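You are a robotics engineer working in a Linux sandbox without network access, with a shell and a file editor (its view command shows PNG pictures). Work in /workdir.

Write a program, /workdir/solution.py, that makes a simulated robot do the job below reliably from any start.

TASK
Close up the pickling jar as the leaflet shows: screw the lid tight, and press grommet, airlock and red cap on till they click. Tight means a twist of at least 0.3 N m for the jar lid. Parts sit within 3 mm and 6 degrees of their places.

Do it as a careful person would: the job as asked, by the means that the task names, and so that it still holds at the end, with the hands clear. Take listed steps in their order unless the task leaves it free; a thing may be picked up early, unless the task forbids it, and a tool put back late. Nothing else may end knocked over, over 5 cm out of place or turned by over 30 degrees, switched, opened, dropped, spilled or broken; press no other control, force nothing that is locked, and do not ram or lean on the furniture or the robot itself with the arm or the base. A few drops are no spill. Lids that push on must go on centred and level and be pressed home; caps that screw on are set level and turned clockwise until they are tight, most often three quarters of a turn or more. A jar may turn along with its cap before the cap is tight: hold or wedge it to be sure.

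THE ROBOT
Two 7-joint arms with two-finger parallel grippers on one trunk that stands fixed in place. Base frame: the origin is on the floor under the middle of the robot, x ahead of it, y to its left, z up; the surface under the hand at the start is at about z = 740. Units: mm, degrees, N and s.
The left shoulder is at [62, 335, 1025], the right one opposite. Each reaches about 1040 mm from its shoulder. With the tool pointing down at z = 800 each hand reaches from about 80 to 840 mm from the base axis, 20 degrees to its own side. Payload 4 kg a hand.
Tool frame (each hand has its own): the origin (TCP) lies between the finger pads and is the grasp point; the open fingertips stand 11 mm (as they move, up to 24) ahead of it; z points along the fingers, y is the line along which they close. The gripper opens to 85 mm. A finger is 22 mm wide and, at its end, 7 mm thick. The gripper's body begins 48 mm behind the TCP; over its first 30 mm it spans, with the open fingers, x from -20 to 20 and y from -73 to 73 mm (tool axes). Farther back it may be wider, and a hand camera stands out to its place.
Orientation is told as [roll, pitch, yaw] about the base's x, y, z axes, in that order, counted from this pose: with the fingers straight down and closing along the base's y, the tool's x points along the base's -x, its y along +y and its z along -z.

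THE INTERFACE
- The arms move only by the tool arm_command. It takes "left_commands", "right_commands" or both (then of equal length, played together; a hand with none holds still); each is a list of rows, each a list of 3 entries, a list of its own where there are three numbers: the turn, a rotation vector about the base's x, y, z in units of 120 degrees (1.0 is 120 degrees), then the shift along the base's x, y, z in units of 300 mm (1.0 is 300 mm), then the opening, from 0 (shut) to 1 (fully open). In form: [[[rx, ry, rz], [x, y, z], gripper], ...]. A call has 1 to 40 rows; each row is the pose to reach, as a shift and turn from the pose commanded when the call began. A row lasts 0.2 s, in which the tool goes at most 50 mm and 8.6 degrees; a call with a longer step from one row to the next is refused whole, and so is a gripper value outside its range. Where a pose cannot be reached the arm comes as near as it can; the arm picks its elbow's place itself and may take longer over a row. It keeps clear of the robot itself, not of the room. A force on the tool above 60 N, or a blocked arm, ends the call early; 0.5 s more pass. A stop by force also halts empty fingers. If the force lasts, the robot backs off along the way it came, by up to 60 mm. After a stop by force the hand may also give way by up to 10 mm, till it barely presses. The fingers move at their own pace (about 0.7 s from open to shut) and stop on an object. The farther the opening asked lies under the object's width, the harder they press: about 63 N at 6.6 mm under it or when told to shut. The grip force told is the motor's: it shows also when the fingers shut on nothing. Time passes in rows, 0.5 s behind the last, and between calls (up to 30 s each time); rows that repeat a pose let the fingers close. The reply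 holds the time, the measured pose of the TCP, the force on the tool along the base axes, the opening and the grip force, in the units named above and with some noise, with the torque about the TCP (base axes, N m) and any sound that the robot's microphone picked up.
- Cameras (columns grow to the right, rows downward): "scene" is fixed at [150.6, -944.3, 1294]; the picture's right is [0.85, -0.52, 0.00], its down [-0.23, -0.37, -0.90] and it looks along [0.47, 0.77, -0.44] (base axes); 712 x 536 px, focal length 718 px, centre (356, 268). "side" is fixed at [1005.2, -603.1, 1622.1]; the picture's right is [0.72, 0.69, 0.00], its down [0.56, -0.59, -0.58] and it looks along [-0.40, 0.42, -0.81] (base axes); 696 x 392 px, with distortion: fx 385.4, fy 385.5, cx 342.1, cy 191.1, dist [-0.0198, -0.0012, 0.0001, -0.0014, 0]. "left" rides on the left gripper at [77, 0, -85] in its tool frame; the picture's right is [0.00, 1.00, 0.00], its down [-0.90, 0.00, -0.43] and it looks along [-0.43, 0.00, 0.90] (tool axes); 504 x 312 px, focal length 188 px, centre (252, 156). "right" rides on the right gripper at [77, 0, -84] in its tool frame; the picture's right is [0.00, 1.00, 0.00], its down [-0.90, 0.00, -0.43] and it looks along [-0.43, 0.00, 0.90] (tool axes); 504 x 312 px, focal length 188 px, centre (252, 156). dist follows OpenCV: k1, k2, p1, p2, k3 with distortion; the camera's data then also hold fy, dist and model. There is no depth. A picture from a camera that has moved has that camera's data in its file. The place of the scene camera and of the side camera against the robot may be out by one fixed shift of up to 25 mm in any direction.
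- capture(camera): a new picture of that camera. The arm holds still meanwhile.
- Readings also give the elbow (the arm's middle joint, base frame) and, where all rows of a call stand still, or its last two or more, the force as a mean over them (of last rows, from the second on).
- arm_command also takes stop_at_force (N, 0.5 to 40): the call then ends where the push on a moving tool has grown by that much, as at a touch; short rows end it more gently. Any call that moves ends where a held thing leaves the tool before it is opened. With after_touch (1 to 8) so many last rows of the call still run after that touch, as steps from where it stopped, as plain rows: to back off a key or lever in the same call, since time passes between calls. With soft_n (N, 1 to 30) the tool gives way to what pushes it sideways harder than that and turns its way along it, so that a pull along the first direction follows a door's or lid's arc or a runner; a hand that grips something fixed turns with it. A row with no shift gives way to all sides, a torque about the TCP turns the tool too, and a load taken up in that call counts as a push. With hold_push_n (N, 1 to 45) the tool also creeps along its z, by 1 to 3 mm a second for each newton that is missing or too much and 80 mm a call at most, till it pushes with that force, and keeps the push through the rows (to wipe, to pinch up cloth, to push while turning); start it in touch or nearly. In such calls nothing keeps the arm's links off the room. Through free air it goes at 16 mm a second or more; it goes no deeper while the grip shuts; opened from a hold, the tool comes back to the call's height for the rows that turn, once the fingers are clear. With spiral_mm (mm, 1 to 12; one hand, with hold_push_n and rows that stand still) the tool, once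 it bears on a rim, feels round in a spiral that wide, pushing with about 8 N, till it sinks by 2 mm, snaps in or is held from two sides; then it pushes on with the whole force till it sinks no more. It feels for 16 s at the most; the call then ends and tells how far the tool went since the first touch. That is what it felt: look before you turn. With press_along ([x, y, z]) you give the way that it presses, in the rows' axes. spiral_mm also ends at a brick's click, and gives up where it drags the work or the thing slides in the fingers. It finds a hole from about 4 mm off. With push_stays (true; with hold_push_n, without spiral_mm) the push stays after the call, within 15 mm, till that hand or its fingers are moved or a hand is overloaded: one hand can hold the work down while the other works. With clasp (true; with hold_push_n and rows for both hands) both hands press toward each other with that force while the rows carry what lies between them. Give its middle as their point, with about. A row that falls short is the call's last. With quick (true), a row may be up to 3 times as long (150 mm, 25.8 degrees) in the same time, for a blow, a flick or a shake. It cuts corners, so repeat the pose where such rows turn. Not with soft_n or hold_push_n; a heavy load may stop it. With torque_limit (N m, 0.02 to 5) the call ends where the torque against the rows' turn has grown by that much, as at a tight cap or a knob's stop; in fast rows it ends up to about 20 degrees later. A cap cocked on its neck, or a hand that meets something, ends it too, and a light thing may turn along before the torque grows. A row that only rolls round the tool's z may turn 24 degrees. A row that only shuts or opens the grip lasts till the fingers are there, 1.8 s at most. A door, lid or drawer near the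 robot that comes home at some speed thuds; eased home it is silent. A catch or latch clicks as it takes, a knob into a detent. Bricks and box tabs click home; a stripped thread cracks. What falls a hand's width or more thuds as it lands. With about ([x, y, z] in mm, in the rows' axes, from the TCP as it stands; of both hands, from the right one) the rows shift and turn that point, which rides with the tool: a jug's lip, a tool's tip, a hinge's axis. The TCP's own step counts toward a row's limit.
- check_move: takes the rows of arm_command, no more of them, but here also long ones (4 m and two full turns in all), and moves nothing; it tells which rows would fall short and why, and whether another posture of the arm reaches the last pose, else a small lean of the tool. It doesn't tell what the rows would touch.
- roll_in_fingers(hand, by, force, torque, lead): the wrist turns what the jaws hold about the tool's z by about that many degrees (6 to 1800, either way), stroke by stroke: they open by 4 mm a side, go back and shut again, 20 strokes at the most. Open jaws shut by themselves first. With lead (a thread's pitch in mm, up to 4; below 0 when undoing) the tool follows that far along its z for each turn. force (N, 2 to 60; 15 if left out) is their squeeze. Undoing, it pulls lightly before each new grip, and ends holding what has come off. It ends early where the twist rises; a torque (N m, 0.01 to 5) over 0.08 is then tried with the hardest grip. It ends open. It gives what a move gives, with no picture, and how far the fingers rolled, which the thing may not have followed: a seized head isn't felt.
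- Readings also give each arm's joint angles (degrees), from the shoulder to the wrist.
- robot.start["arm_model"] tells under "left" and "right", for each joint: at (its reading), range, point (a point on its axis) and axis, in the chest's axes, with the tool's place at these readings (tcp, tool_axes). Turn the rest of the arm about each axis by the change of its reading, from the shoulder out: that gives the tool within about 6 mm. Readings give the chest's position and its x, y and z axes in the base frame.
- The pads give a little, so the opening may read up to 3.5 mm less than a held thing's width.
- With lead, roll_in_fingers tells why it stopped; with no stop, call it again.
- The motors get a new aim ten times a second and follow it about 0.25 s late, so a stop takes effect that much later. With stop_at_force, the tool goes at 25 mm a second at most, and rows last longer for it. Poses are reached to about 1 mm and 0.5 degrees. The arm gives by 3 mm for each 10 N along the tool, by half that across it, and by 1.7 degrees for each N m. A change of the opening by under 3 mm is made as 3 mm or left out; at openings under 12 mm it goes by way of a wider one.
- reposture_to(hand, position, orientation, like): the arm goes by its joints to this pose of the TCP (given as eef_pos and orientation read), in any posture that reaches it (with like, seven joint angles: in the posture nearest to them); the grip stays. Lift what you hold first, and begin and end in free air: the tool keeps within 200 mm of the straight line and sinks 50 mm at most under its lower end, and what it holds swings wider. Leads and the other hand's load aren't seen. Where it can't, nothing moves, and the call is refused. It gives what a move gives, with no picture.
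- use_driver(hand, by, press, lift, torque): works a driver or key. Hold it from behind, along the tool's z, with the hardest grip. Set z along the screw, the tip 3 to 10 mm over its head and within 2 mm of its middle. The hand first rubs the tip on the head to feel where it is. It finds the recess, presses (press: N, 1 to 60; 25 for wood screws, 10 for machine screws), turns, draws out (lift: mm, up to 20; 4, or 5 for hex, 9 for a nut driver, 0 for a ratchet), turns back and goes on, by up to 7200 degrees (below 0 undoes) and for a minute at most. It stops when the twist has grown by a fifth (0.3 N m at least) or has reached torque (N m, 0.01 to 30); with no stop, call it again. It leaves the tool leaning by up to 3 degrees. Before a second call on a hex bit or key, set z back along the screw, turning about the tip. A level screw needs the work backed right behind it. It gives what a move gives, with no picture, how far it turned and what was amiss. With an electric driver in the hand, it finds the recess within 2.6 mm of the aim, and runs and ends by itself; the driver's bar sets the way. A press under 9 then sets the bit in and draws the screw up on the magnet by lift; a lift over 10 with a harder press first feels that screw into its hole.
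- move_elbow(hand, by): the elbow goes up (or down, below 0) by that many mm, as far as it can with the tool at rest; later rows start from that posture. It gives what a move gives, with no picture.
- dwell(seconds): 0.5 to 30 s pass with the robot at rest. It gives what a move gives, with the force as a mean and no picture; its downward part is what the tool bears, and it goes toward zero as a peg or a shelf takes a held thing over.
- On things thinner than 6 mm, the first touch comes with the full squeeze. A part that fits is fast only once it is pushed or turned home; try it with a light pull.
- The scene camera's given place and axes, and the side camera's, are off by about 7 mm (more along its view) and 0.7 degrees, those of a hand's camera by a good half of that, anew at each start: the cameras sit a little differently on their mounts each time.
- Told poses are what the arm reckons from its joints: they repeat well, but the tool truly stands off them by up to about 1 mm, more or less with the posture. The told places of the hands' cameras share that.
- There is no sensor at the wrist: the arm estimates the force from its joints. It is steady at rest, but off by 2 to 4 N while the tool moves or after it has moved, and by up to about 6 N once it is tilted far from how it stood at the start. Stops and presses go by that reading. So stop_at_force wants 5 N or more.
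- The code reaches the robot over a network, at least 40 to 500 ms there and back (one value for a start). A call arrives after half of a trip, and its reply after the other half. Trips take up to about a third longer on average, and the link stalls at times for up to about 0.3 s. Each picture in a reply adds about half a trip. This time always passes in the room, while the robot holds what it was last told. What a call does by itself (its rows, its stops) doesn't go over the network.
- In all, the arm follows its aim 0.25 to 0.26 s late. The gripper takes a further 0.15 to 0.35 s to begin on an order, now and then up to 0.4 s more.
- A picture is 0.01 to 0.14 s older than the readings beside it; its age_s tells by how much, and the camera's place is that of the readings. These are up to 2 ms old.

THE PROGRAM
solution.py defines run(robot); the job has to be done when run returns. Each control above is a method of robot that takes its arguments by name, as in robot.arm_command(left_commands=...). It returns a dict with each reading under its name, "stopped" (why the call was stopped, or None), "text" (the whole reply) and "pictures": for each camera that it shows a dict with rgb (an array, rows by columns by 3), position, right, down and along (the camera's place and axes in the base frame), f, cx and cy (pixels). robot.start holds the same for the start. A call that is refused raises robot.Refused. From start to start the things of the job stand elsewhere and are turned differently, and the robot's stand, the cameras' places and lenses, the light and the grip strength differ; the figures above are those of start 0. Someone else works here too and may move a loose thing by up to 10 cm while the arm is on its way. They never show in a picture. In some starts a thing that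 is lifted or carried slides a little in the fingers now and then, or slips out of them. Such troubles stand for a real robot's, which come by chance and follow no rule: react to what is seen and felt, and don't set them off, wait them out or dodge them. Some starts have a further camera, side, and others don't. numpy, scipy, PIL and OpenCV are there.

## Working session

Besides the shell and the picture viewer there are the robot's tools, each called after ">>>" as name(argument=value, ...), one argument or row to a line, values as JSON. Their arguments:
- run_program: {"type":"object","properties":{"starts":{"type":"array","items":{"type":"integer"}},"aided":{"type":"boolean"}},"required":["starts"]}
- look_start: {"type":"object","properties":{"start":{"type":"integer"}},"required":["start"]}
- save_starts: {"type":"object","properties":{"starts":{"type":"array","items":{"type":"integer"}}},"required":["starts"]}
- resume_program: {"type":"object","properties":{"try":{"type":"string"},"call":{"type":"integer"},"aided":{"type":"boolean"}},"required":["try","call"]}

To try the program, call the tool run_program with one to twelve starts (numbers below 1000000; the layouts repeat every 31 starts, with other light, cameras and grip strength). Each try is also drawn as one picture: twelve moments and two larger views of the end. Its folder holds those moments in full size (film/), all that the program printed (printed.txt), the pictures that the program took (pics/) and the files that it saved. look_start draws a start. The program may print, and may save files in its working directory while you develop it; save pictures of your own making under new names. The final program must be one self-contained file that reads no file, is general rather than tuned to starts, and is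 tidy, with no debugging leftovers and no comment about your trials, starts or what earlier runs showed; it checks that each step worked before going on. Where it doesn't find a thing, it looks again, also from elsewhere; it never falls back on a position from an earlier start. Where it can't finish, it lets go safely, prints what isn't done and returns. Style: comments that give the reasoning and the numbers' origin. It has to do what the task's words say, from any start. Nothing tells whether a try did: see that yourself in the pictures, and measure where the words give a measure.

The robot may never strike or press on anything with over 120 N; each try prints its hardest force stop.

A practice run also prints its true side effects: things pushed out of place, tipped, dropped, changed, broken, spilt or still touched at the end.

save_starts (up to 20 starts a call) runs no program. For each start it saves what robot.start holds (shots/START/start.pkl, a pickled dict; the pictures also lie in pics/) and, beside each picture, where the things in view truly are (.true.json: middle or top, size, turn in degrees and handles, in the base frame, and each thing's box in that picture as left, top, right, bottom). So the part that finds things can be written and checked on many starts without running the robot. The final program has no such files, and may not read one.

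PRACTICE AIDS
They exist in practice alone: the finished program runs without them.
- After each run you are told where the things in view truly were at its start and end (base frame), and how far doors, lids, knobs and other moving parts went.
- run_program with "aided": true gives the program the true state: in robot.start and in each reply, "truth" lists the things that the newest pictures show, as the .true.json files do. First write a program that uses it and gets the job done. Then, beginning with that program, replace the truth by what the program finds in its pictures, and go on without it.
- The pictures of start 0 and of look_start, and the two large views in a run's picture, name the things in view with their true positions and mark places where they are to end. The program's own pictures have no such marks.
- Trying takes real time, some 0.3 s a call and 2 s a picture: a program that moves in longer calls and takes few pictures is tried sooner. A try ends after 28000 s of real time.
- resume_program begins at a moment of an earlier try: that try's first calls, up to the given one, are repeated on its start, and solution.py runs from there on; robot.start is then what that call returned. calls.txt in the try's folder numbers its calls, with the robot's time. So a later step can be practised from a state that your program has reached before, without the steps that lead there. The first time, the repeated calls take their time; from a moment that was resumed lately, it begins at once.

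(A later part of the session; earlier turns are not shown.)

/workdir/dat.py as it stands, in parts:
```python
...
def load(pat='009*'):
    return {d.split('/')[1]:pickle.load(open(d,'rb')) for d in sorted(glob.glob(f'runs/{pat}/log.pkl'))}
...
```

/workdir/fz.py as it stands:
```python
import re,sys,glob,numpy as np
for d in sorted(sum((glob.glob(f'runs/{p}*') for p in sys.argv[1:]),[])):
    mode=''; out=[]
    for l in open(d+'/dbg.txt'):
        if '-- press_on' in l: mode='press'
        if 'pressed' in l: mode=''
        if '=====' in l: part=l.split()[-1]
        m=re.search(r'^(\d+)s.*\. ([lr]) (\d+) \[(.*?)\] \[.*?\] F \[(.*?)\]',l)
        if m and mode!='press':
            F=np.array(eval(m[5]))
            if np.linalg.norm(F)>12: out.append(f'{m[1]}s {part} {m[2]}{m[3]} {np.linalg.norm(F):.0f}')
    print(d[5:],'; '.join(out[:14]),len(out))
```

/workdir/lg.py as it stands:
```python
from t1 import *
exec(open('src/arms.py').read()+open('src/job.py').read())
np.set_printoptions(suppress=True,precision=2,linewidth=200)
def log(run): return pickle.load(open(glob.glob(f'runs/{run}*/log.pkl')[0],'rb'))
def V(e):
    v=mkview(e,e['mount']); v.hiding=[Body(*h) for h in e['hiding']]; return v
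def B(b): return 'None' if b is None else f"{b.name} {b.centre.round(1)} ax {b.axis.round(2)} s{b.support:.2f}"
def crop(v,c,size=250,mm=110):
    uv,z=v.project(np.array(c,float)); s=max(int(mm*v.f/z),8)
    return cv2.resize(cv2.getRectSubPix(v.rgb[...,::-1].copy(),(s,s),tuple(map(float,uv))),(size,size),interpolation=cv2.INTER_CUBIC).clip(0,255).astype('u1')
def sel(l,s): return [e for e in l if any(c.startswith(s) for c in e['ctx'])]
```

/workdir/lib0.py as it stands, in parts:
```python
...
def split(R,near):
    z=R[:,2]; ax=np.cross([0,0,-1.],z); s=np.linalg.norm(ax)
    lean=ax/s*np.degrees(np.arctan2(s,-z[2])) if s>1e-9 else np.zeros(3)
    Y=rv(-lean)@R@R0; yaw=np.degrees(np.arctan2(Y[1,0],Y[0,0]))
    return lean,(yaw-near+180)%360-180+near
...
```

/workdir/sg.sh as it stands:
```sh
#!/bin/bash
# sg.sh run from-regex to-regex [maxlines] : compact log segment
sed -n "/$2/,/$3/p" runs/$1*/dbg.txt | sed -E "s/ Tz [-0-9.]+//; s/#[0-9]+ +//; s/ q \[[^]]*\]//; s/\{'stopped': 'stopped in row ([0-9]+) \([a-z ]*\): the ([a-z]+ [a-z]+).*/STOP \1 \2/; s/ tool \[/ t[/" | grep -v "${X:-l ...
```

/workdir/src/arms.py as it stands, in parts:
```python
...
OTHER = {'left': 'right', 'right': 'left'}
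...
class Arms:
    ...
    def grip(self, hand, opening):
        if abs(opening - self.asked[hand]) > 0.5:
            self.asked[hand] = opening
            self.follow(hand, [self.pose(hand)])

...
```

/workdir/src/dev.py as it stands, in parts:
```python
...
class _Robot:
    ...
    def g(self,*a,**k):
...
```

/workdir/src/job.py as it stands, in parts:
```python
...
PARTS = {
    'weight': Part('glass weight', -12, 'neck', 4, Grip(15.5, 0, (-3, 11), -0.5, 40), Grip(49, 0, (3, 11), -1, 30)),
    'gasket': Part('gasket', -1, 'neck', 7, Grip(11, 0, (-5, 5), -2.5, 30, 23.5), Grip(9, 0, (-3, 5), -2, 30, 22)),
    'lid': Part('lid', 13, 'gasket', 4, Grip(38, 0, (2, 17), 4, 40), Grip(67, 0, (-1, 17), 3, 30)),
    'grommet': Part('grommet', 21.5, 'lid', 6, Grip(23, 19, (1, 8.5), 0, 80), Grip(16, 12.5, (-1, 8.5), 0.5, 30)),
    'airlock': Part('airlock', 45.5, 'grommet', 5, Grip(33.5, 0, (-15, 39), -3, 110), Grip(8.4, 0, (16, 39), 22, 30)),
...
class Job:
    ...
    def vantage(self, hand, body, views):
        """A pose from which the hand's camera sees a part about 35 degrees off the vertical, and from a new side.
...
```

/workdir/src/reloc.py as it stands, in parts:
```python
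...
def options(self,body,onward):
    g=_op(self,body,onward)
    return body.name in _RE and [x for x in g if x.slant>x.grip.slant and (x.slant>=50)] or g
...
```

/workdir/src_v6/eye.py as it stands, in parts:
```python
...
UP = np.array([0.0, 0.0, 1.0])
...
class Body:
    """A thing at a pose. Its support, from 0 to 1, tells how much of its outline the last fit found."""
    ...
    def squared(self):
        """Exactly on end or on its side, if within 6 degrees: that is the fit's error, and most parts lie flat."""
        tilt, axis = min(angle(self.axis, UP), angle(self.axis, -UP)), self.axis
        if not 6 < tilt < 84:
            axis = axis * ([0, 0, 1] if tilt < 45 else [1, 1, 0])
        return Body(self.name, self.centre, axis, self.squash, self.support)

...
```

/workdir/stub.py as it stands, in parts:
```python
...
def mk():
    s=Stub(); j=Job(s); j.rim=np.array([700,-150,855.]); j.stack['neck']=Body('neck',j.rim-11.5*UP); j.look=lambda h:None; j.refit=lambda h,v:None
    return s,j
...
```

```bash
cd /workdir && cat > nat.py <<'E'
from stub import *
from multiprocessing import Pool
F=pickle.load(open('found.pkl','rb'))
def one(k):
    rim,table,parts=F[k]; s,j=mk(); j.rim=rim; j.table=table; j.stack={'neck':Body('neck',rim-11.5*UP)}
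    j.loose={n:Body(n,c,a) for n,(c,a,_) in parts.items()}; o=f'L{int(k)%31:2d} '
    for n in PARTS:
        if n not in j.loose: o+='  none     '; continue
        b=j.loose[n].squared(); g=j.options(b,True)
        v=[]
        for h in OTHER:
            try: j.vantage(h,b,[]); v.append(h[0])
            except Trouble: pass
        o+=('   -       ' if not g else f"{g[0].hand[0]}{g[0].slant:<3}{g[0].cost:3.0f}{'R' if g[0].slant>g[0].grip.slant else 'U' if g[0].grip is PARTS[n].under else ' '}{'!' if g[0].hand[0] not in v else ' '}  ")
        j.loose.pop(n); j.stack[n]=Body(n,rim+PARTS[n].seat*UP)
        if n=='lid': j.stack[n].centre[2]-=8
    return o
if __name__=='__main__':
    with Pool(2) as p: print('\n'.join(sorted(p.map(one,list(F)))))
E
time python nat.py
```

```text
L 0 r10   3    r10   5    r10   2    r10   4    r90   6    r20   4    r10   4    
L 1 r10   3    r10   5    l30   4    r10   4    r50   7    r10   3    r10   5    
L 2 l20   3    l20   6    r10   2    r10   4    r70   4    r30   5    r10   4    
L 3 l20   3    r10   5    r10   2    r10   4    r70   3    r10   3    r10   4    
L 4 r10   3    r10   5    l20   3    r10   4    r70   8    r90   7    r10   5    
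L 5 r20   3    r10   5    l20   3    r10   4    r80   3    r10   3    r10   4    
L 6 r10   3    l10   5U   r10   2    r10   4    r90   4    r10   4    r10   4    
L 7 r10   3    l20   7    l20   3    r10   4    l90   7    r10   3    r10   4    
L 8 r10   3    l20   8    r10   2    r10   4    r90   3    r10   3    r10   4    
L 9 l30   4    r20   6    r10   3    r10   5    r70   4    r10   3    r10   4    
L10 l20   4    r20   6    r10   2    r10   4    l70   6    r10   3    r10   4    
L11 r10   3    r10   6    l20   3    r10   4    r90  10    r10   3    r10   4    
L12 r10   3    r10   5    r20   3    r10   4    r70   3    r10   3    r10   4    
L13 r10   3    l30   7    r10   2    r10   4    r70  14    r10   4    r10   4    
L14 r10   3    r20   6    r10   3    r10   4    r70   3    r10   3    r10   4    
L15 r10   3    l20   6    r10   2    r20   5    r70   5    r10   3    r10   4    
L16 r20   3    l20   6    r10   2    r10   5    r70   6    r10   3    r10   5    
L17 r10   3    r20   6    r10   2    r10   4    l90   8    r10   3    r10   4    
L18 r10   3    l20   6    l20   3    l50   5    r90   7    r10   3    r10   6    
L19 l20   3    r10   5    l20   3    r10   4    l90   4    r10   4    r10   4    
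L20 l20   3    r10   5    l20   3    r10   4    r70   3    r80  13    r10   4    
L21 r10   3    l20   6    r10   2    r10   4U   r70   3    r100  5U   r10   4    
L22 r10   3    l20   7    l20   3    r10   4    r80   3    r10   3    r40   9    
L23 r20   3    l30   7    r10   3    r10   5U   r70   4    r10   3    r10   4    
L24 l20   4    r10   5    r20   3    r10   4    r70   5    r10   3    r10   5    
L25 r10   3    l20   6    l20   3    r10   4    r80   4    r80   7    r10   4    
L26 r20   3    r10   5    l20   3    r10   4    r70   4    r10   3    r10   4    
L27 r20   3    r10   5    l20   3    r10   4    r80   4    r10   3    r10   5    
L28 r10   3    r10   5    r10   3    r10   5    r70   6    r10   3    r10   4    
L29 r10   3    r10   5    r10   3    r10   4    l80   5    r10   3    r10   4    
L30 r10   3    r10   5    r10   2    r80  42    r90   9    r80  15    r10   4    
real	1m47.921s
user	3m3.054s
sys	0m0.140s
```

>>> run_program(
  starts=[780479,43616,335149,159443,407259,667412,55256,79778,840457,550546,101826,377660],
)

```text
start 780479: the program ran to its end; ended at 591 s after 296 calls; force stops 0; side effects: none; picture: runs/022_start780479/film.png
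truly, at the start (base frame, mm): glass weight middle [626.0, 193.0, 751.0], turned 14.0 degrees; jar gasket middle [795.0, -100.0, 745.0], turned -123.0 degrees; float cup middle [601.0, -184.0, 756.0], turned -147.0 degrees; jar lid middle [592.0, -33.0, 764.0], turned -76.0 degrees; grommet middle [639.0, -548.0, 748.0], turned 138.0 degrees; airlock middle [547.0, -301.0, 757.0], turned -168.0 degrees; airlock cap middle [746.0, -576.0, 746.0], turned 39.0 degrees; lid board middle [681.0, 45.0, 744.0], turned -77.0 degrees; airlock board middle [684.0, -414.0, 757.0], turned -94.0 degrees; spout middle [576.0, -725.0, 801.0], turned -90.0 degrees; pickling jar middle [700.0, -200.0, 797.0], turned -90.0 degrees
truly, at the end (base frame, mm): glass weight middle [699.0, -200.0, 843.0], turned -7.0 degrees; jar gasket middle [700.0, -200.0, 854.0], turned -102.0 degrees; float cup middle [698.0, -200.0, 914.0], turned -148.0 degrees; jar lid middle [700.0, -200.0, 860.0], turned -88.0 degrees; grommet middle [700.0, -200.0, 876.0], turned 84.0 degrees; airlock middle [700.0, -200.0, 901.0], turned -152.0 degrees; airlock cap middle [700.0, -200.0, 938.0], turned 82.0 degrees; airlock board middle [684.0, -414.0, 757.0], turned -94.0 degrees; spout middle [576.0, -725.0, 801.0], turned -90.0 degrees; pickling jar middle [700.0, -200.0, 797.0], turned -93.0 degrees; carbon cartridge middle [685.0, -695.0, 785.0], turned -90.0 degrees
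The jar is closed up.

start 43616: the program ran to its end; ended at 746 s after 343 calls; force stops 0; side effects: none; picture: runs/022_start43616/film.png
truly, at the start (base frame, mm): glass weight middle [587.0, -196.0, 751.0], turned -20.0 degrees; jar gasket middle [665.0, 107.0, 753.0], turned 165.0 degrees; float cup middle [536.0, -339.0, 750.0], turned -98.0 degrees; jar lid middle [573.0, -109.0, 757.0], turned -166.0 degrees; grommet middle [547.0, -317.0, 750.0], turned 48.0 degrees; airlock middle [753.0, -243.0, 757.0], turned -93.0 degrees; airlock cap middle [612.0, -413.0, 754.0], turned 142.0 degrees; lid board middle [676.0, 56.0, 744.0], turned -90.0 degrees; pickling jar middle [700.0, -150.0, 797.0], turned -90.0 degrees; airlock board middle [636.0, -401.0, 757.0], turned -97.0 degrees; spout middle [576.0, -675.0, 801.0], turned -90.0 degrees; carbon cartridge middle [685.0, -645.0, 785.0], turned -90.0 degrees; pickling jar leaflet middle [900.0, 73.0, 873.0], turned -87.0 degrees
truly, at the end (base frame, mm): glass weight middle [700.0, -149.0, 843.0], turned -10.0 degrees; jar gasket middle [701.0, -150.0, 854.0], turned 179.0 degrees; float cup middle [701.0, -150.0, 914.0], turned 114.0 degrees; jar lid middle [700.0, -150.0, 860.0], turned -178.0 degrees; grommet middle [700.0, -150.0, 877.0], turned -117.0 degrees; airlock middle [700.0, -150.0, 901.0], turned -121.0 degrees; airlock cap middle [700.0, -150.0, 938.0], turned -163.0 degrees; airlock board middle [634.0, -404.0, 757.0], turned -99.0 degrees; spout middle [576.0, -675.0, 801.0], turned -90.0 degrees; carbon cartridge middle [685.0, -645.0, 785.0], turned -90.0 degrees; inlet elbow middle [589.0, -735.0, 766.0], turned -90.0 degrees; fittings board middle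 [595.0, -760.0, 751.0], turned -90.0 degrees
grommet: the float cup had to be moved first
red cap: the fingers closed to 0 mm without it
red cap: it is not where it was seen
The jar is closed up.

start 335149: the program ran to its end; ended at 607 s after 312 calls; force stops 0; side effects: none; picture: runs/022_start335149/film.png
truly, at the start (base frame, mm): glass weight middle [640.0, 130.0, 759.0], turned -137.0 degrees; jar gasket middle [722.0, -11.0, 752.0], turned 166.0 degrees; float cup middle [690.0, -212.0, 756.0], turned -76.0 degrees; jar lid middle [531.0, -25.0, 757.0], turned 59.0 degrees; grommet middle [661.0, -322.0, 756.0], turned 0.0 degrees; airlock middle [586.0, -223.0, 757.0], turned 155.0 degrees; airlock cap middle [576.0, -440.0, 754.0], turned -157.0 degrees; lid board middle [715.0, 107.0, 744.0], turned -91.0 degrees; pickling jar middle [700.0, -100.0, 797.0], turned -90.0 degrees; spout middle [576.0, -625.0, 801.0], turned -90.0 degrees; airlock board middle [659.0, -373.0, 757.0], turned -103.0 degrees; carbon cartridge middle [685.0, -595.0, 785.0], turned -90.0 degrees; inlet elbow middle [589.0, -685.0, 766.0], turned -90.0 degrees; pickling jar leaflet middle [932.0, 127.0, 873.0], turned -89.0 degrees; mineral cartridge middle [695.0, -665.0, 785.0], turned -90.0 degrees
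truly, at the end (base frame, mm): glass weight middle [699.0, -100.0, 843.0], turned -162.0 degrees; jar gasket middle [700.0, -100.0, 854.0], turned -153.0 degrees; float cup middle [699.0, -100.0, 914.0], turned -64.0 degrees; jar lid middle [700.0, -100.0, 860.0], turned 52.0 degrees; grommet middle [700.0, -100.0, 877.0], turned 28.0 degrees; airlock middle [700.0, -100.0, 901.0], turned -166.0 degrees; airlock cap middle [700.0, -100.0, 938.0], turned -114.0 degrees; spout middle [576.0, -625.0, 801.0], turned -90.0 degrees; airlock board middle [659.0, -373.0, 757.0], turned -103.0 degrees; inlet elbow middle [589.0, -685.0, 766.0], turned -90.0 degrees; carbon cartridge middle [685.0, -595.0, 785.0], turned -90.0 degrees; fittings board middle [595.0, -710.0, 751.0], turned -90.0 degrees; drain stopper middle [595.0, -740.0, 762.0], turned -90.0 degrees; mineral cartridge middle [695.0, -665.0, 785.0], turned -90.0 degrees
glass weight: it has to be laid down where it can be taken better
airlock: it has to be laid down where it can be taken better
The jar is closed up.

start 159443: the program ran to its end; ended at 659 s after 302 calls; force stops 0; side effects: none; picture: runs/022_start159443/film.png
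truly, at the start (base frame, mm): glass weight middle [708.0, 248.0, 758.0], turned 22.0 degrees; jar gasket middle [596.0, 235.0, 753.0], turned -84.0 degrees; float cup middle [542.0, -314.0, 764.0], turned -82.0 degrees; jar lid middle [562.0, -45.0, 757.0], turned -18.0 degrees; grommet middle [689.0, -328.0, 756.0], turned -14.0 degrees; airlock middle [580.0, -129.0, 757.0], turned -62.0 degrees; airlock cap middle [604.0, -437.0, 752.0], turned 103.0 degrees; spout middle [576.0, -625.0, 801.0], turned -90.0 degrees; airlock board middle [621.0, -332.0, 757.0], turned -87.0 degrees; pickling jar middle [700.0, -100.0, 797.0], turned -90.0 degrees; lid board middle [648.0, 140.0, 744.0], turned -98.0 degrees; carbon cartridge middle [685.0, -595.0, 785.0], turned -90.0 degrees; inlet elbow middle [589.0, -685.0, 766.0], turned -90.0 degrees; mineral cartridge middle [695.0, -665.0, 785.0], turned -90.0 degrees; fittings board middle [595.0, -710.0, 751.0], turned -90.0 degrees
truly, at the end (base frame, mm): glass weight middle [700.0, -100.0, 843.0], turned -38.0 degrees; jar gasket middle [700.0, -101.0, 854.0], turned -97.0 degrees; float cup middle [699.0, -98.0, 914.0], turned -49.0 degrees; jar lid middle [700.0, -100.0, 860.0], turned -30.0 degrees; grommet middle [700.0, -100.0, 877.0], turned 15.0 degrees; airlock middle [700.0, -100.0, 901.0], turned 145.0 degrees; airlock cap middle [700.0, -100.0, 938.0], turned 155.0 degrees; spout middle [576.0, -625.0, 801.0], turned -90.0 degrees; airlock board middle [621.0, -332.0, 757.0], turned -87.0 degrees; inlet elbow middle [589.0, -685.0, 766.0], turned -90.0 degrees; carbon cartridge middle [685.0, -595.0, 785.0], turned -90.0 degrees; fittings board middle [595.0, -710.0, 751.0], turned -90.0 degrees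; drain stopper middle [595.0, -740.0, 762.0], turned -90.0 degrees; mineral cartridge middle [695.0, -665.0, 785.0], turned -90.0 degrees
gasket: it has to be laid down where it can be taken better
The jar is closed up.

start 407259: the program ran to its end; ended at 638 s after 324 calls; force stops 0; side effects: none; picture: runs/022_start407259/film.png
truly, at the start (base frame, mm): glass weight middle [555.0, 140.0, 755.0], turned 32.0 degrees; jar gasket middle [580.0, -91.0, 745.0], turned 89.0 degrees; float cup middle [549.0, -252.0, 756.0], turned 51.0 degrees; jar lid middle [758.0, 46.0, 765.0], turned 105.0 degrees; grommet middle [552.0, -442.0, 748.0], turned -29.0 degrees; airlock middle [639.0, -293.0, 759.0], turned 166.0 degrees; airlock cap middle [716.0, -318.0, 752.0], turned -169.0 degrees; spout middle [576.0, -675.0, 801.0], turned -90.0 degrees; pickling jar middle [700.0, -150.0, 797.0], turned -90.0 degrees; lid board middle [679.0, 128.0, 744.0], turned -80.0 degrees; carbon cartridge middle [685.0, -645.0, 785.0], turned -90.0 degrees; airlock board middle [714.0, -424.0, 757.0], turned -93.0 degrees; inlet elbow middle [589.0, -735.0, 766.0], turned -90.0 degrees
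truly, at the end (base frame, mm): glass weight middle [700.0, -150.0, 843.0], turned 11.0 degrees; jar gasket middle [700.0, -151.0, 854.0], turned 81.0 degrees; float cup middle [700.0, -151.0, 914.0], turned 61.0 degrees; jar lid middle [700.0, -150.0, 860.0], turned 88.0 degrees; grommet middle [700.0, -150.0, 877.0], turned 15.0 degrees; airlock middle [700.0, -150.0, 901.0], turned -142.0 degrees; airlock cap middle [700.0, -150.0, 938.0], turned 153.0 degrees; spout middle [576.0, -675.0, 801.0], turned -90.0 degrees; airlock board middle [714.0, -424.0, 757.0], turned -93.0 degrees; carbon cartridge middle [685.0, -645.0, 785.0], turned -90.0 degrees; inlet elbow middle [589.0, -735.0, 766.0], turned -90.0 degrees; fittings board middle [595.0, -760.0, 751.0], turned -90.0 degrees
lid: it has to be laid down where it can be taken better
red cap: it has to be laid down where it can be taken better
red cap: it is the wrong way up
The jar is closed up.

start 667412: the program ran to its end; ended at 663 s after 342 calls; force stops 0; side effects: none; picture: runs/022_start667412/film.png
truly, at the start (base frame, mm): glass weight middle [607.0, 153.0, 759.0], turned 143.0 degrees; jar gasket middle [795.0, 51.0, 752.0], turned 135.0 degrees; float cup middle [776.0, -198.0, 756.0], turned -108.0 degrees; jar lid middle [582.0, -72.0, 757.0], turned -36.0 degrees; grommet middle [689.0, -392.0, 756.0], turned -35.0 degrees; airlock middle [581.0, -434.0, 757.0], turned -74.0 degrees; airlock cap middle [541.0, -258.0, 746.0], turned -81.0 degrees; pickling jar middle [700.0, -100.0, 797.0], turned -90.0 degrees; lid board middle [714.0, 144.0, 744.0], turned -70.0 degrees; airlock board middle [697.0, -362.0, 757.0], turned -91.0 degrees
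truly, at the end (base frame, mm): glass weight middle [701.0, -100.0, 843.0], turned 124.0 degrees; jar gasket middle [700.0, -101.0, 854.0], turned 149.0 degrees; float cup middle [700.0, -101.0, 914.0], turned -143.0 degrees; jar lid middle [700.0, -100.0, 860.0], turned -50.0 degrees; grommet middle [700.0, -100.0, 877.0], turned -7.0 degrees; airlock middle [700.0, -100.0, 901.0], turned -167.0 degrees; airlock cap middle [700.0, -100.0, 938.0], turned -68.0 degrees; spout middle [576.0, -625.0, 801.0], turned -90.0 degrees; inlet elbow middle [589.0, -685.0, 766.0], turned -90.0 degrees; carbon cartridge middle [685.0, -595.0, 785.0], turned -90.0 degrees; airlock board middle [697.0, -362.0, 757.0], turned -91.0 degrees; fittings board middle [595.0, -710.0, 751.0], turned -90.0 degrees; drain stopper middle [595.0, -740.0, 762.0], turned -90.0 degrees; mineral cartridge middle [695.0, -665.0, 785.0], turned -90.0 degrees
gasket: it has to be laid down where it can be taken better
The jar is closed up.

start 55256: the program ran to its end; ended at 575 s after 312 calls; force stops 0; side effects: none; picture: runs/022_start55256/film.png
truly, at the start (base frame, mm): glass weight middle [639.0, -63.0, 759.0], turned -36.0 degrees; jar gasket middle [677.0, 136.0, 753.0], turned 42.0 degrees; float cup middle [569.0, -238.0, 756.0], turned 94.0 degrees; jar lid middle [524.0, 105.0, 761.0], turned -27.0 degrees; grommet middle [746.0, -307.0, 748.0], turned -169.0 degrees; airlock middle [567.0, -535.0, 757.0], turned -155.0 degrees; airlock cap middle [715.0, -574.0, 750.0], turned -32.0 degrees; spout middle [576.0, -725.0, 801.0], turned -90.0 degrees; lid board middle [657.0, 40.0, 744.0], turned -84.0 degrees; airlock board middle [696.0, -456.0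, 757.0], turned -90.0 degrees; carbon cartridge middle [685.0, -695.0, 785.0], turned -90.0 degrees; inlet elbow middle [589.0, -785.0, 766.0], turned -90.0 degrees
truly, at the end (base frame, mm): glass weight middle [699.0, -200.0, 843.0], turned -49.0 degrees; jar gasket middle [700.0, -200.0, 854.0], turned 36.0 degrees; float cup middle [700.0, -201.0, 914.0], turned 105.0 degrees; jar lid middle [700.0, -200.0, 860.0], turned -58.0 degrees; grommet middle [700.0, -200.0, 877.0], turned -171.0 degrees; airlock middle [700.0, -200.0, 901.0], turned -98.0 degrees; airlock cap middle [700.0, -200.0, 938.0], turned 48.0 degrees; airlock board middle [696.0, -456.0, 757.0], turned -90.0 degrees; spout middle [576.0, -725.0, 801.0], turned -90.0 degrees; pickling jar middle [700.0, -200.0, 797.0], turned -93.0 degrees; carbon cartridge middle [685.0, -695.0, 785.0], turned -90.0 degrees
glass weight: it has to be laid down where it can be taken better
red cap: it has to be laid down where it can be taken better
The jar is closed up.

start 79778: the program ran to its end; ended at 638 s after 323 calls; force stops 0; side effects: none; picture: runs/022_start79778/film.png
truly, at the start (base frame, mm): glass weight middle [632.0, 4.0, 756.0], turned -117.0 degrees; jar gasket middle [626.0, 239.0, 753.0], turned 41.0 degrees; float cup middle [636.0, -260.0, 764.0], turned -111.0 degrees; jar lid middle [587.0, -99.0, 757.0], turned 167.0 degrees; grommet middle [759.0, 28.0, 756.0], turned 143.0 degrees; airlock middle [731.0, -440.0, 765.0], turned 179.0 degrees; airlock cap middle [733.0, -231.0, 751.0], turned 135.0 degrees; lid board middle [670.0, 130.0, 744.0], turned -90.0 degrees
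truly, at the end (base frame, mm): glass weight middle [699.0, -101.0, 843.0], turned -103.0 degrees; jar gasket middle [700.0, -100.0, 854.0], turned 20.0 degrees; float cup middle [700.0, -100.0, 914.0], turned -98.0 degrees; jar lid middle [700.0, -100.0, 860.0], turned 172.0 degrees; grommet middle [700.0, -100.0, 877.0], turned 121.0 degrees; airlock middle [700.0, -100.0, 901.0], turned 46.0 degrees; airlock cap middle [700.0, -100.0, 938.0], turned 114.0 degrees; spout middle [576.0, -625.0, 801.0], turned -90.0 degrees; inlet elbow middle [589.0, -685.0, 766.0], turned -90.0 degrees; carbon cartridge middle [685.0, -595.0, 785.0], turned -90.0 degrees; fittings board middle [595.0, -710.0, 751.0], turned -90.0 degrees; airlock board middle [716.0, -343.0, 757.0], turned -91.0 degrees; drain stopper middle [595.0, -740.0, 762.0], turned -90.0 degrees; mineral cartridge middle [695.0, -665.0, 785.0], turned -90.0 degrees
lid: it has to be laid down where it can be taken better
airlock: it has to be laid down where it can be taken better
airlock: it moved while the hand was on its way
The jar is closed up.

start 840457: the program ran to its end; ended at 538 s after 280 calls; force stops 0; side effects: none; picture: runs/022_start840457/film.png
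truly, at the start (base frame, mm): glass weight middle [603.0, 239.0, 759.0], turned 142.0 degrees; jar gasket middle [753.0, 243.0, 753.0], turned -117.0 degrees; float cup middle [545.0, -173.0, 756.0], turned 6.0 degrees; jar lid middle [575.0, -77.0, 757.0], turned 55.0 degrees; grommet middle [770.0, -485.0, 748.0], turned 2.0 degrees; airlock middle [588.0, -451.0, 757.0], turned -154.0 degrees; airlock cap middle [576.0, -377.0, 751.0], turned 79.0 degrees; lid board middle [659.0, 159.0, 744.0], turned -95.0 degrees; spout middle [576.0, -625.0, 801.0], turned -90.0 degrees; pickling jar middle [700.0, -100.0, 797.0], turned -90.0 degrees; carbon cartridge middle [685.0, -595.0, 785.0], turned -90.0 degrees; inlet elbow middle [589.0, -685.0, 766.0], turned -90.0 degrees
truly, at the end (base frame, mm): glass weight middle [699.0, -100.0, 843.0], turned 122.0 degrees; jar gasket middle [700.0, -100.0, 854.0], turned -140.0 degrees; float cup middle [700.0, -101.0, 914.0], turned 20.0 degrees; jar lid middle [700.0, -100.0, 860.0], turned 43.0 degrees; grommet middle [700.0, -100.0, 877.0], turned 92.0 degrees; airlock middle [700.0, -100.0, 901.0], turned 57.0 degrees; airlock cap middle [700.0, -100.0, 938.0], turned 121.0 degrees; spout middle [576.0, -625.0, 801.0], turned -90.0 degrees; inlet elbow middle [589.0, -685.0, 766.0], turned -90.0 degrees; carbon cartridge middle [685.0, -595.0, 785.0], turned -90.0 degrees; airlock board middle [681.0, -304.0, 757.0], turned -99.0 degrees; fittings board middle [595.0, -710.0, 751.0], turned -90.0 degrees; drain stopper middle [595.0, -740.0, 762.0], turned -90.0 degrees; mineral cartridge middle [695.0, -665.0, 785.0], turned -90.0 degrees
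The jar is closed up.

start 550546: the program ran to its end; ended at 607 s after 325 calls; force stops 0; side effects: none; picture: runs/022_start550546/film.png
truly, at the start (base frame, mm): glass weight middle [540.0, 162.0, 751.0], turned -52.0 degrees; jar gasket middle [674.0, 163.0, 753.0], turned -50.0 degrees; float cup middle [675.0, -280.0, 764.0], turned -100.0 degrees; jar lid middle [565.0, -148.0, 757.0], turned 107.0 degrees; grommet middle [526.0, -230.0, 748.0], turned 109.0 degrees; airlock middle [607.0, -328.0, 765.0], turned -5.0 degrees; airlock cap middle [661.0, -420.0, 754.0], turned -103.0 degrees; spout middle [576.0, -675.0, 801.0], turned -90.0 degrees; airlock board middle [679.0, -339.0, 757.0], turned -81.0 degrees; carbon cartridge middle [685.0, -645.0, 785.0], turned -90.0 degrees
truly, at the end (base frame, mm): glass weight middle [700.0, -150.0, 843.0], turned -75.0 degrees; jar gasket middle [700.0, -151.0, 854.0], turned -38.0 degrees; float cup middle [701.0, -153.0, 914.0], turned -75.0 degrees; jar lid middle [700.0, -150.0, 860.0], turned 113.0 degrees; grommet middle [700.0, -150.0, 877.0], turned 131.0 degrees; airlock middle [700.0, -150.0, 901.0], turned 113.0 degrees; airlock cap middle [700.0, -150.0, 938.0], turned -60.0 degrees; spout middle [576.0, -675.0, 801.0], turned -90.0 degrees; airlock board middle [679.0, -339.0, 757.0], turned -81.0 degrees; carbon cartridge middle [685.0, -645.0, 785.0], turned -90.0 degrees; inlet elbow middle [589.0, -735.0, 766.0], turned -90.0 degrees; fittings board middle [595.0, -760.0, 751.0], turned -90.0 degrees
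gasket: the gasket slipped out of the fingers
The jar is closed up.

start 101826: the program ran to its end; ended at 620 s after 337 calls; force stops 0; side effects: none; picture: runs/022_start101826/film.png
truly, at the start (base frame, mm): glass weight middle [590.0, -131.0, 751.0], turned -141.0 degrees; jar gasket middle [657.0, 276.0, 749.0], turned 150.0 degrees; float cup middle [535.0, -300.0, 756.0], turned 106.0 degrees; jar lid middle [759.0, 38.0, 762.0], turned -171.0 degrees; grommet middle [535.0, -398.0, 748.0], turned 107.0 degrees; airlock middle [640.0, -287.0, 765.0], turned -123.0 degrees; airlock cap middle [767.0, -184.0, 746.0], turned -63.0 degrees; lid board middle [676.0, 146.0, 744.0], turned -90.0 degrees; pickling jar middle [700.0, -100.0, 797.0], turned -90.0 degrees; spout middle [576.0, -625.0, 801.0], turned -90.0 degrees; airlock board middle [673.0, -336.0, 757.0], turned -92.0 degrees
truly, at the end (base frame, mm): glass weight middle [700.0, -100.0, 843.0], turned -162.0 degrees; jar gasket middle [699.0, -100.0, 854.0], turned 99.0 degrees; float cup middle [698.0, -102.0, 914.0], turned 129.0 degrees; jar lid middle [700.0, -100.0, 860.0], turned -162.0 degrees; grommet middle [700.0, -100.0, 877.0], turned 149.0 degrees; airlock middle [700.0, -100.0, 901.0], turned 136.0 degrees; airlock cap middle [700.0, -100.0, 938.0], turned -110.0 degrees; spout middle [576.0, -625.0, 801.0], turned -90.0 degrees; airlock board middle [673.0, -336.0, 757.0], turned -92.0 degrees; inlet elbow middle [589.0, -685.0, 766.0], turned -90.0 degrees; carbon cartridge middle [685.0, -595.0, 785.0], turned -90.0 degrees; fittings board middle [595.0, -710.0, 751.0], turned -90.0 degrees; drain stopper middle [595.0, -740.0, 762.0],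 turned -90.0 degrees; mineral cartridge middle [695.0, -665.0, 785.0], turned -90.0 degrees
lid: the lid slipped out of the fingers
airlock: it is not where it was seen
The jar is closed up.

start 377660: the program ran to its end; ended at 573 s after 312 calls; force stops 0; side effects: none; picture: runs/022_start377660/film.png
truly, at the start (base frame, mm): glass weight middle [559.0, -128.0, 751.0], turned -14.0 degrees; jar gasket middle [630.0, 18.0, 750.0], turned -8.0 degrees; float cup middle [733.0, -461.0, 756.0], turned -27.0 degrees; jar lid middle [557.0, 270.0, 762.0], turned -90.0 degrees; grommet middle [631.0, -221.0, 756.0], turned 164.0 degrees; airlock middle [812.0, -344.0, 757.0], turned 6.0 degrees; airlock cap middle [784.0, -198.0, 746.0], turned -103.0 degrees; airlock board middle [607.0, -320.0, 757.0], turned -90.0 degrees; spout middle [576.0, -625.0, 801.0], turned -90.0 degrees; carbon cartridge middle [685.0, -595.0, 785.0], turned -90.0 degrees; inlet elbow middle [589.0, -685.0, 766.0], turned -90.0 degrees; lid board middle [635.0, 139.0, 744.0], turned -92.0 degrees; mineral cartridge middle [695.0, -665.0, 785.0], turned -90.0 degrees; fittings board middle [595.0, -710.0, 751.0], turned -90.0 degrees; pickling jar middle [700.0, -100.0, 797.0], turned -90.0 degrees; drain stopper middle [595.0, -740.0, 762.0], turned -90.0 degrees
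truly, at the end (base frame, mm): glass weight middle [701.0, -100.0, 843.0], turned 45.0 degrees; jar gasket middle [700.0, -100.0, 854.0], turned 0.0 degrees; float cup middle [699.0, -100.0, 914.0], turned 19.0 degrees; jar lid middle [700.0, -100.0, 860.0], turned -149.0 degrees; grommet middle [700.0, -100.0, 877.0], turned 173.0 degrees; airlock middle [700.0, -100.0, 901.0], turned -112.0 degrees; airlock cap middle [700.0, -100.0, 938.0], turned -117.0 degrees; spout middle [576.0, -625.0, 801.0], turned -90.0 degrees; airlock board middle [607.0, -320.0, 757.0], turned -90.0 degrees; inlet elbow middle [589.0, -685.0, 766.0], turned -90.0 degrees; carbon cartridge middle [685.0, -595.0, 785.0], turned -90.0 degrees; fittings board middle [595.0, -710.0, 751.0], turned -90.0 degrees; drain stopper middle [595.0, -740.0, 762.0], turned -90.0 degrees; mineral cartridge middle [695.0, -665.0, 785.0], turned -90.0 degrees
glass weight: the glass weight slipped out of the fingers
The jar is closed up.
```

```bash
cd /workdir
python fz.py 022; W=170 ./sg.sh 022_start550546 '===== cup' '===== cap' 40; grep -h "inspect.* cup\|set_in cup" runs/022*/dbg.txt | cut -c1-130; grep -n "'cup'\|'airlock'" src/eye.py
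```

```text
022_start101826  0
022_start159443  0
022_start335149  0
022_start377660  0
022_start407259  0
022_start43616  0
022_start550546  0
022_start55256  0
022_start667412  0
022_start780479  0
022_start79778  0
022_start840457  0
494s ===== cup
500s . l 23 [389.9,435.6,980.2] [0.0,15.1,-179.9] F [-0.4,-2.1,1.4] w 85.1 0.1 
504s . r 15 [625.7,-416.5,844.7] [-0.4,9.9,-175.0] F [0.1,1.0,1.2] w 85.1 0.0 
507s . r 12 [602.0,-156.9,905.7] [0.1,10.1,-175.1] F [1.4,0.9,-0.9] w 85.1 0.0 
507s located right 2 cup [675.4,-281.0,763.6] tilt 1.4 sup 0.67 open 0.33
507s grasp right cost 3.1 slant 10 lean 10 twist -5 open 35 w 21
511s . r 9 [664.7,-281.1,844.5] [0.3,9.9,-179.7] F [1.4,2.0,0.0] w 35.5 0.1 
512s . r 2 [665.9,-280.8,834.8] [-0.2,9.9,179.7] F [0.2,1.0,0.1] w 35.5 0.2 
515s . r 9 [673.9,-281.1,795.0] [-0.2,9.9,-179.8] F [0.6,0.9,1.1] w 35.5 0.0 
516s . r 1 [673.4,-281.3,795.0] [0.0,10.0,-179.7] F [0.4,1.8,-0.2] w 20.7 18.3 
516s take True w 20.7 f 18.3 [-3.5,-0.0,31.3]
519s . r 12 [658.1,-171.5,1011.7] [0.0,10.1,-152.4] F [1.4,1.0,-0.3] w 20.7 18.6 
525s . l 23 [646.5,-57.0,901.8] [0.2,84.8,120.4] F [-2.3,1.3,1.9] w 85.1 0.0 
525s refit 2 cup [660.1,-170.6,980.4] tilt 0.2 sup 0.52 t[-3.3,-0.0,31.1] 10.3
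527s . r 7 [698.9,-152.7,995.0] [0.0,10.4,-151.8] F [0.1,1.7,-0.1] w 20.7 18.1 
527s refit 2 cup [700.7,-151.7,964.0] tilt 1.2 sup 0.64 t[-3.6,0.0,30.9] 9.2
528s . r 2 [698.7,-151.8,990.8] [-0.2,9.4,-151.8] F [0.3,-0.1,1.5] w 20.7 18.5 
529s . r 2 [700.2,-152.4,989.7] [0.2,8.8,-152.3] F [0.2,1.3,-0.1] w 20.7 18.1 
533s . r 20 [699.8,-151.2,965.2] [0.3,9.3,-151.7] F [-0.1,1.3,1.5] w 20.7 18.3 STOP 13 force on
534s . r 10 [699.4,-151.3,965.2] [0.2,9.6,-151.9] F [1.5,1.8,1.3] w 20.7 18.3 STOP 5 force on
534s set_in cup gap 22.9 F [1.5,1.8,1.3]
535s . r 1 [699.5,-152.5,964.5] [0.0,9.1,-151.9] F [1.1,1.4,-0.5] w 31.9 0.1 
537s . r 5 [695.0,-155.7,1019.9] [0.0,9.1,-151.9] F [1.2,0.5,-1.2] w 31.9 0.0 
539s . r 8 [698.8,-151.1,993.3] [0.2,3.3,-164.0] F [0.0,1.5,-0.5] w 50.0 0.1 
541s . l 6 [646.3,-58.4,873.5] [0.2,84.8,120.3] F [-3.1,1.1,2.8] w 85.1 0.0 
541s inspect True lid [700.0,-151.4,857.8] tilt 0.0 sup 0.74 off [-0.0,-0.0,-53.5]
541s ===== cap
542s #292 set_in cup gap 21.2 F [-0.2,-0.6,3.2]
569s #257 set_in cup gap 21.8 F [-0.8,0.4,2.7]
528s #268 set_in cup gap 22.0 F [-0.8,-0.8,3.1]
504s #271 set_in cup gap 21.4 F [1.1,0.2,1.4]
482s #243 set_in cup gap 21.7 F [-1.2,0.6,2.1]
573s #261 set_in cup gap 22.9 F [-1.5,0.8,-1.7]
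534s #280 set_in cup gap 22.9 F [1.5,1.8,1.3]
465s #252 set_in cup gap 21.0 F [-1.9,-0.2,1.0]
583s #298 set_in cup gap 22.0 F [-1.7,-0.5,1.4]
514s #252 set_in cup gap 21.3 F [-0.6,0.5,1.9]
562s #279 set_in cup gap 21.0 F [-1.8,-0.1,2.2]
463s #237 set_in cup gap 22.6 F [0.0,0.5,0.9]
113:    'airlock': ((-0.36, 0.02, 0.35), (0.12, 0.035, 0.35)),
114:    'cup': ((0.62, -0.65, -0.1), (0.25, 0.22, 0.35)),
284:    'airlock': ([(-15.2, 39.5, 16.2), (-39.5, -15.2, 4.2)], []),
285:    'cup': ([(-16.4, 16.4, 10.3)], []),
```

```bash
cd /workdir && python - <<'E'
import pickle,glob,numpy as np
for f in sorted(glob.glob('runs/01[2-8]*/log.pkl')):
    try: l=pickle.load(open(f,'rb'))
    except Exception as e: continue
    o=[];last=None
    for e in l:
        T={t['name']:t for t in e.get('truth') or []}
        if 'float cup' in T and T['float cup']['centre'][2]>900 and 'airlock' in T and np.hypot(*(np.array(T['float cup']['centre'])-T['airlock']['centre'])[:2])<8:
            d=np.array(T['float cup']['centre'])-T['airlock']['centre']; k=(tuple(d.round(1).tolist()),T['float cup']['tilt'])
            if k!=last: o.append(f"{e['tag'].split()[-1]} {k[0]} t{k[1]}"); last=k
    if o: print(f[5:-8],' | '.join(o))
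E
```

```text
012_start2 423s (0.0, 0.0, 65.0) t1 | 434s (0.0, -1.0, 13.0) t0 | 504s (-1.0, -1.0, 13.0) t0 | 541s (0.0, -1.0, 13.0) t0
014_start164 520s (-2.0, 0.0, 62.0) t3 | 522s (-1.0, 0.0, 65.0) t0 | 537s (-2.0, 0.0, 13.0) t0
014_start166 446s (-1.0, -1.0, 61.0) t2 | 448s (-1.0, 0.0, 64.0) t2 | 464s (-1.0, 0.0, 13.0) t0
014_start175 434s (-4.0, -2.0, 68.0) t4 | 436s (0.0, 0.0, 65.0) t7 | 438s (0.0, -1.0, 64.0) t2 | 438s (-1.0, -1.0, 65.0) t2 | 456s (1.0, 2.0, 13.0) t0
014_start178 750s (-1.0, -1.0, 61.0) t3 | 752s (0.0, 0.0, 66.0) t1 | 765s (-1.0, 0.0, 13.0) t0
014_start181 664s (-1.0, 0.0, 62.0) t2 | 679s (0.0, -1.0, 13.0) t0
014_start185 748s (2.0, -1.0, 64.0) t6 | 748s (1.0, -1.0, 64.0) t6 | 751s (-1.0, 0.0, 64.0) t2 | 772s (0.0, 0.0, 13.0) t0
015_start1024 806s (-1.0, 0.0, 65.0) t1 | 822s (-2.0, 1.0, 13.0) t0
015_start1028 603s (-1.0, 0.0, 65.0) t1 | 618s (-1.0, -2.0, 13.0) t0 | 1006s (-1.0, -1.0, 13.0) t0 | 1042s (-1.0, -2.0, 13.0) t0 | 1053s (-1.0, -1.0, 13.0) t0
015_start164 489s (0.0, 0.0, 64.0) t1 | 505s (-1.0, -2.0, 13.0) t0
015_start176 528s (-1.0, 0.0, 64.0) t4 | 531s (-1.0, 0.0, 64.0) t11 | 549s (2.0, 1.0, 13.0) t0
015_start178 450s (0.0, 0.0, 66.0) t0 | 466s (-1.0, 1.0, 13.0) t0
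015_start185 618s (-1.0, 0.0, 65.0) t2 | 639s (0.0, -1.0, 13.0) t0
016_start1024 818s (-1.0, 0.0, 64.0) t1 | 834s (0.0, 0.0, 13.0) t0 | 940s (1.0, 0.0, 13.0) t0
016_start173 602s (-1.0, 0.0, 65.0) t0 | 602s (-1.0, 0.0, 66.0) t0 | 618s (1.0, 0.0, 13.0) t0
016_start181 446s (0.0, -1.0, 65.0) t1 | 460s (0.0, 0.0, 13.0) t0
016_start186 477s (0.0, 0.0, 65.0) t1 | 496s (-2.0, 0.0, 13.0) t0
017_start190 594s (-2.0, -1.0, 64.0) t7 | 614s (-1.0, -2.0, 13.0) t0
017_start192 558s (-1.0, 0.0, 65.0) t0 | 575s (-1.0, 1.0, 13.0) t0
017_start193 547s (0.0, 0.0, 65.0) t5 | 550s (-1.0, -2.0, 65.0) t0 | 566s (0.0, -1.0, 13.0) t0
017_start194 492s (0.0, 0.0, 65.0) t0 | 508s (-1.0, -1.0, 13.0) t0
017_start196 533s (0.0, -1.0, 65.0) t0 | 550s (0.0, 0.0, 13.0) t0
017_start198 422s (0.0, -1.0, 65.0) t1 | 438s (-1.0, -2.0, 13.0) t0 | 484s (0.0, -2.0, 13.0) t0
017_start199 447s (0.0, 0.0, 64.0) t1 | 464s (1.0, 0.0, 13.0) t0
017_start200 470s (-1.0, 0.0, 65.0) t1 | 488s (-2.0, -1.0, 13.0) t0
017_start201 1074s (0.0, 0.0, 66.0) t1 | 1088s (-2.0, -1.0, 13.0) t0
018_start2031 1059s (-1.0, 0.0, 65.0) t2 | 1078s (-2.0, 0.0, 13.0) t0
018_start2032 612s (-1.0, 0.0, 65.0) t2 | 630s (1.0, 1.0, 13.0) t0
018_start2034 578s (0.0, 1.0, 65.0) t0 | 594s (-1.0, 1.0, 13.0) t0
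018_start2037 669s (-2.0, 0.0, 64.0) t2 | 686s (-2.0, 1.0, 13.0) t0
```

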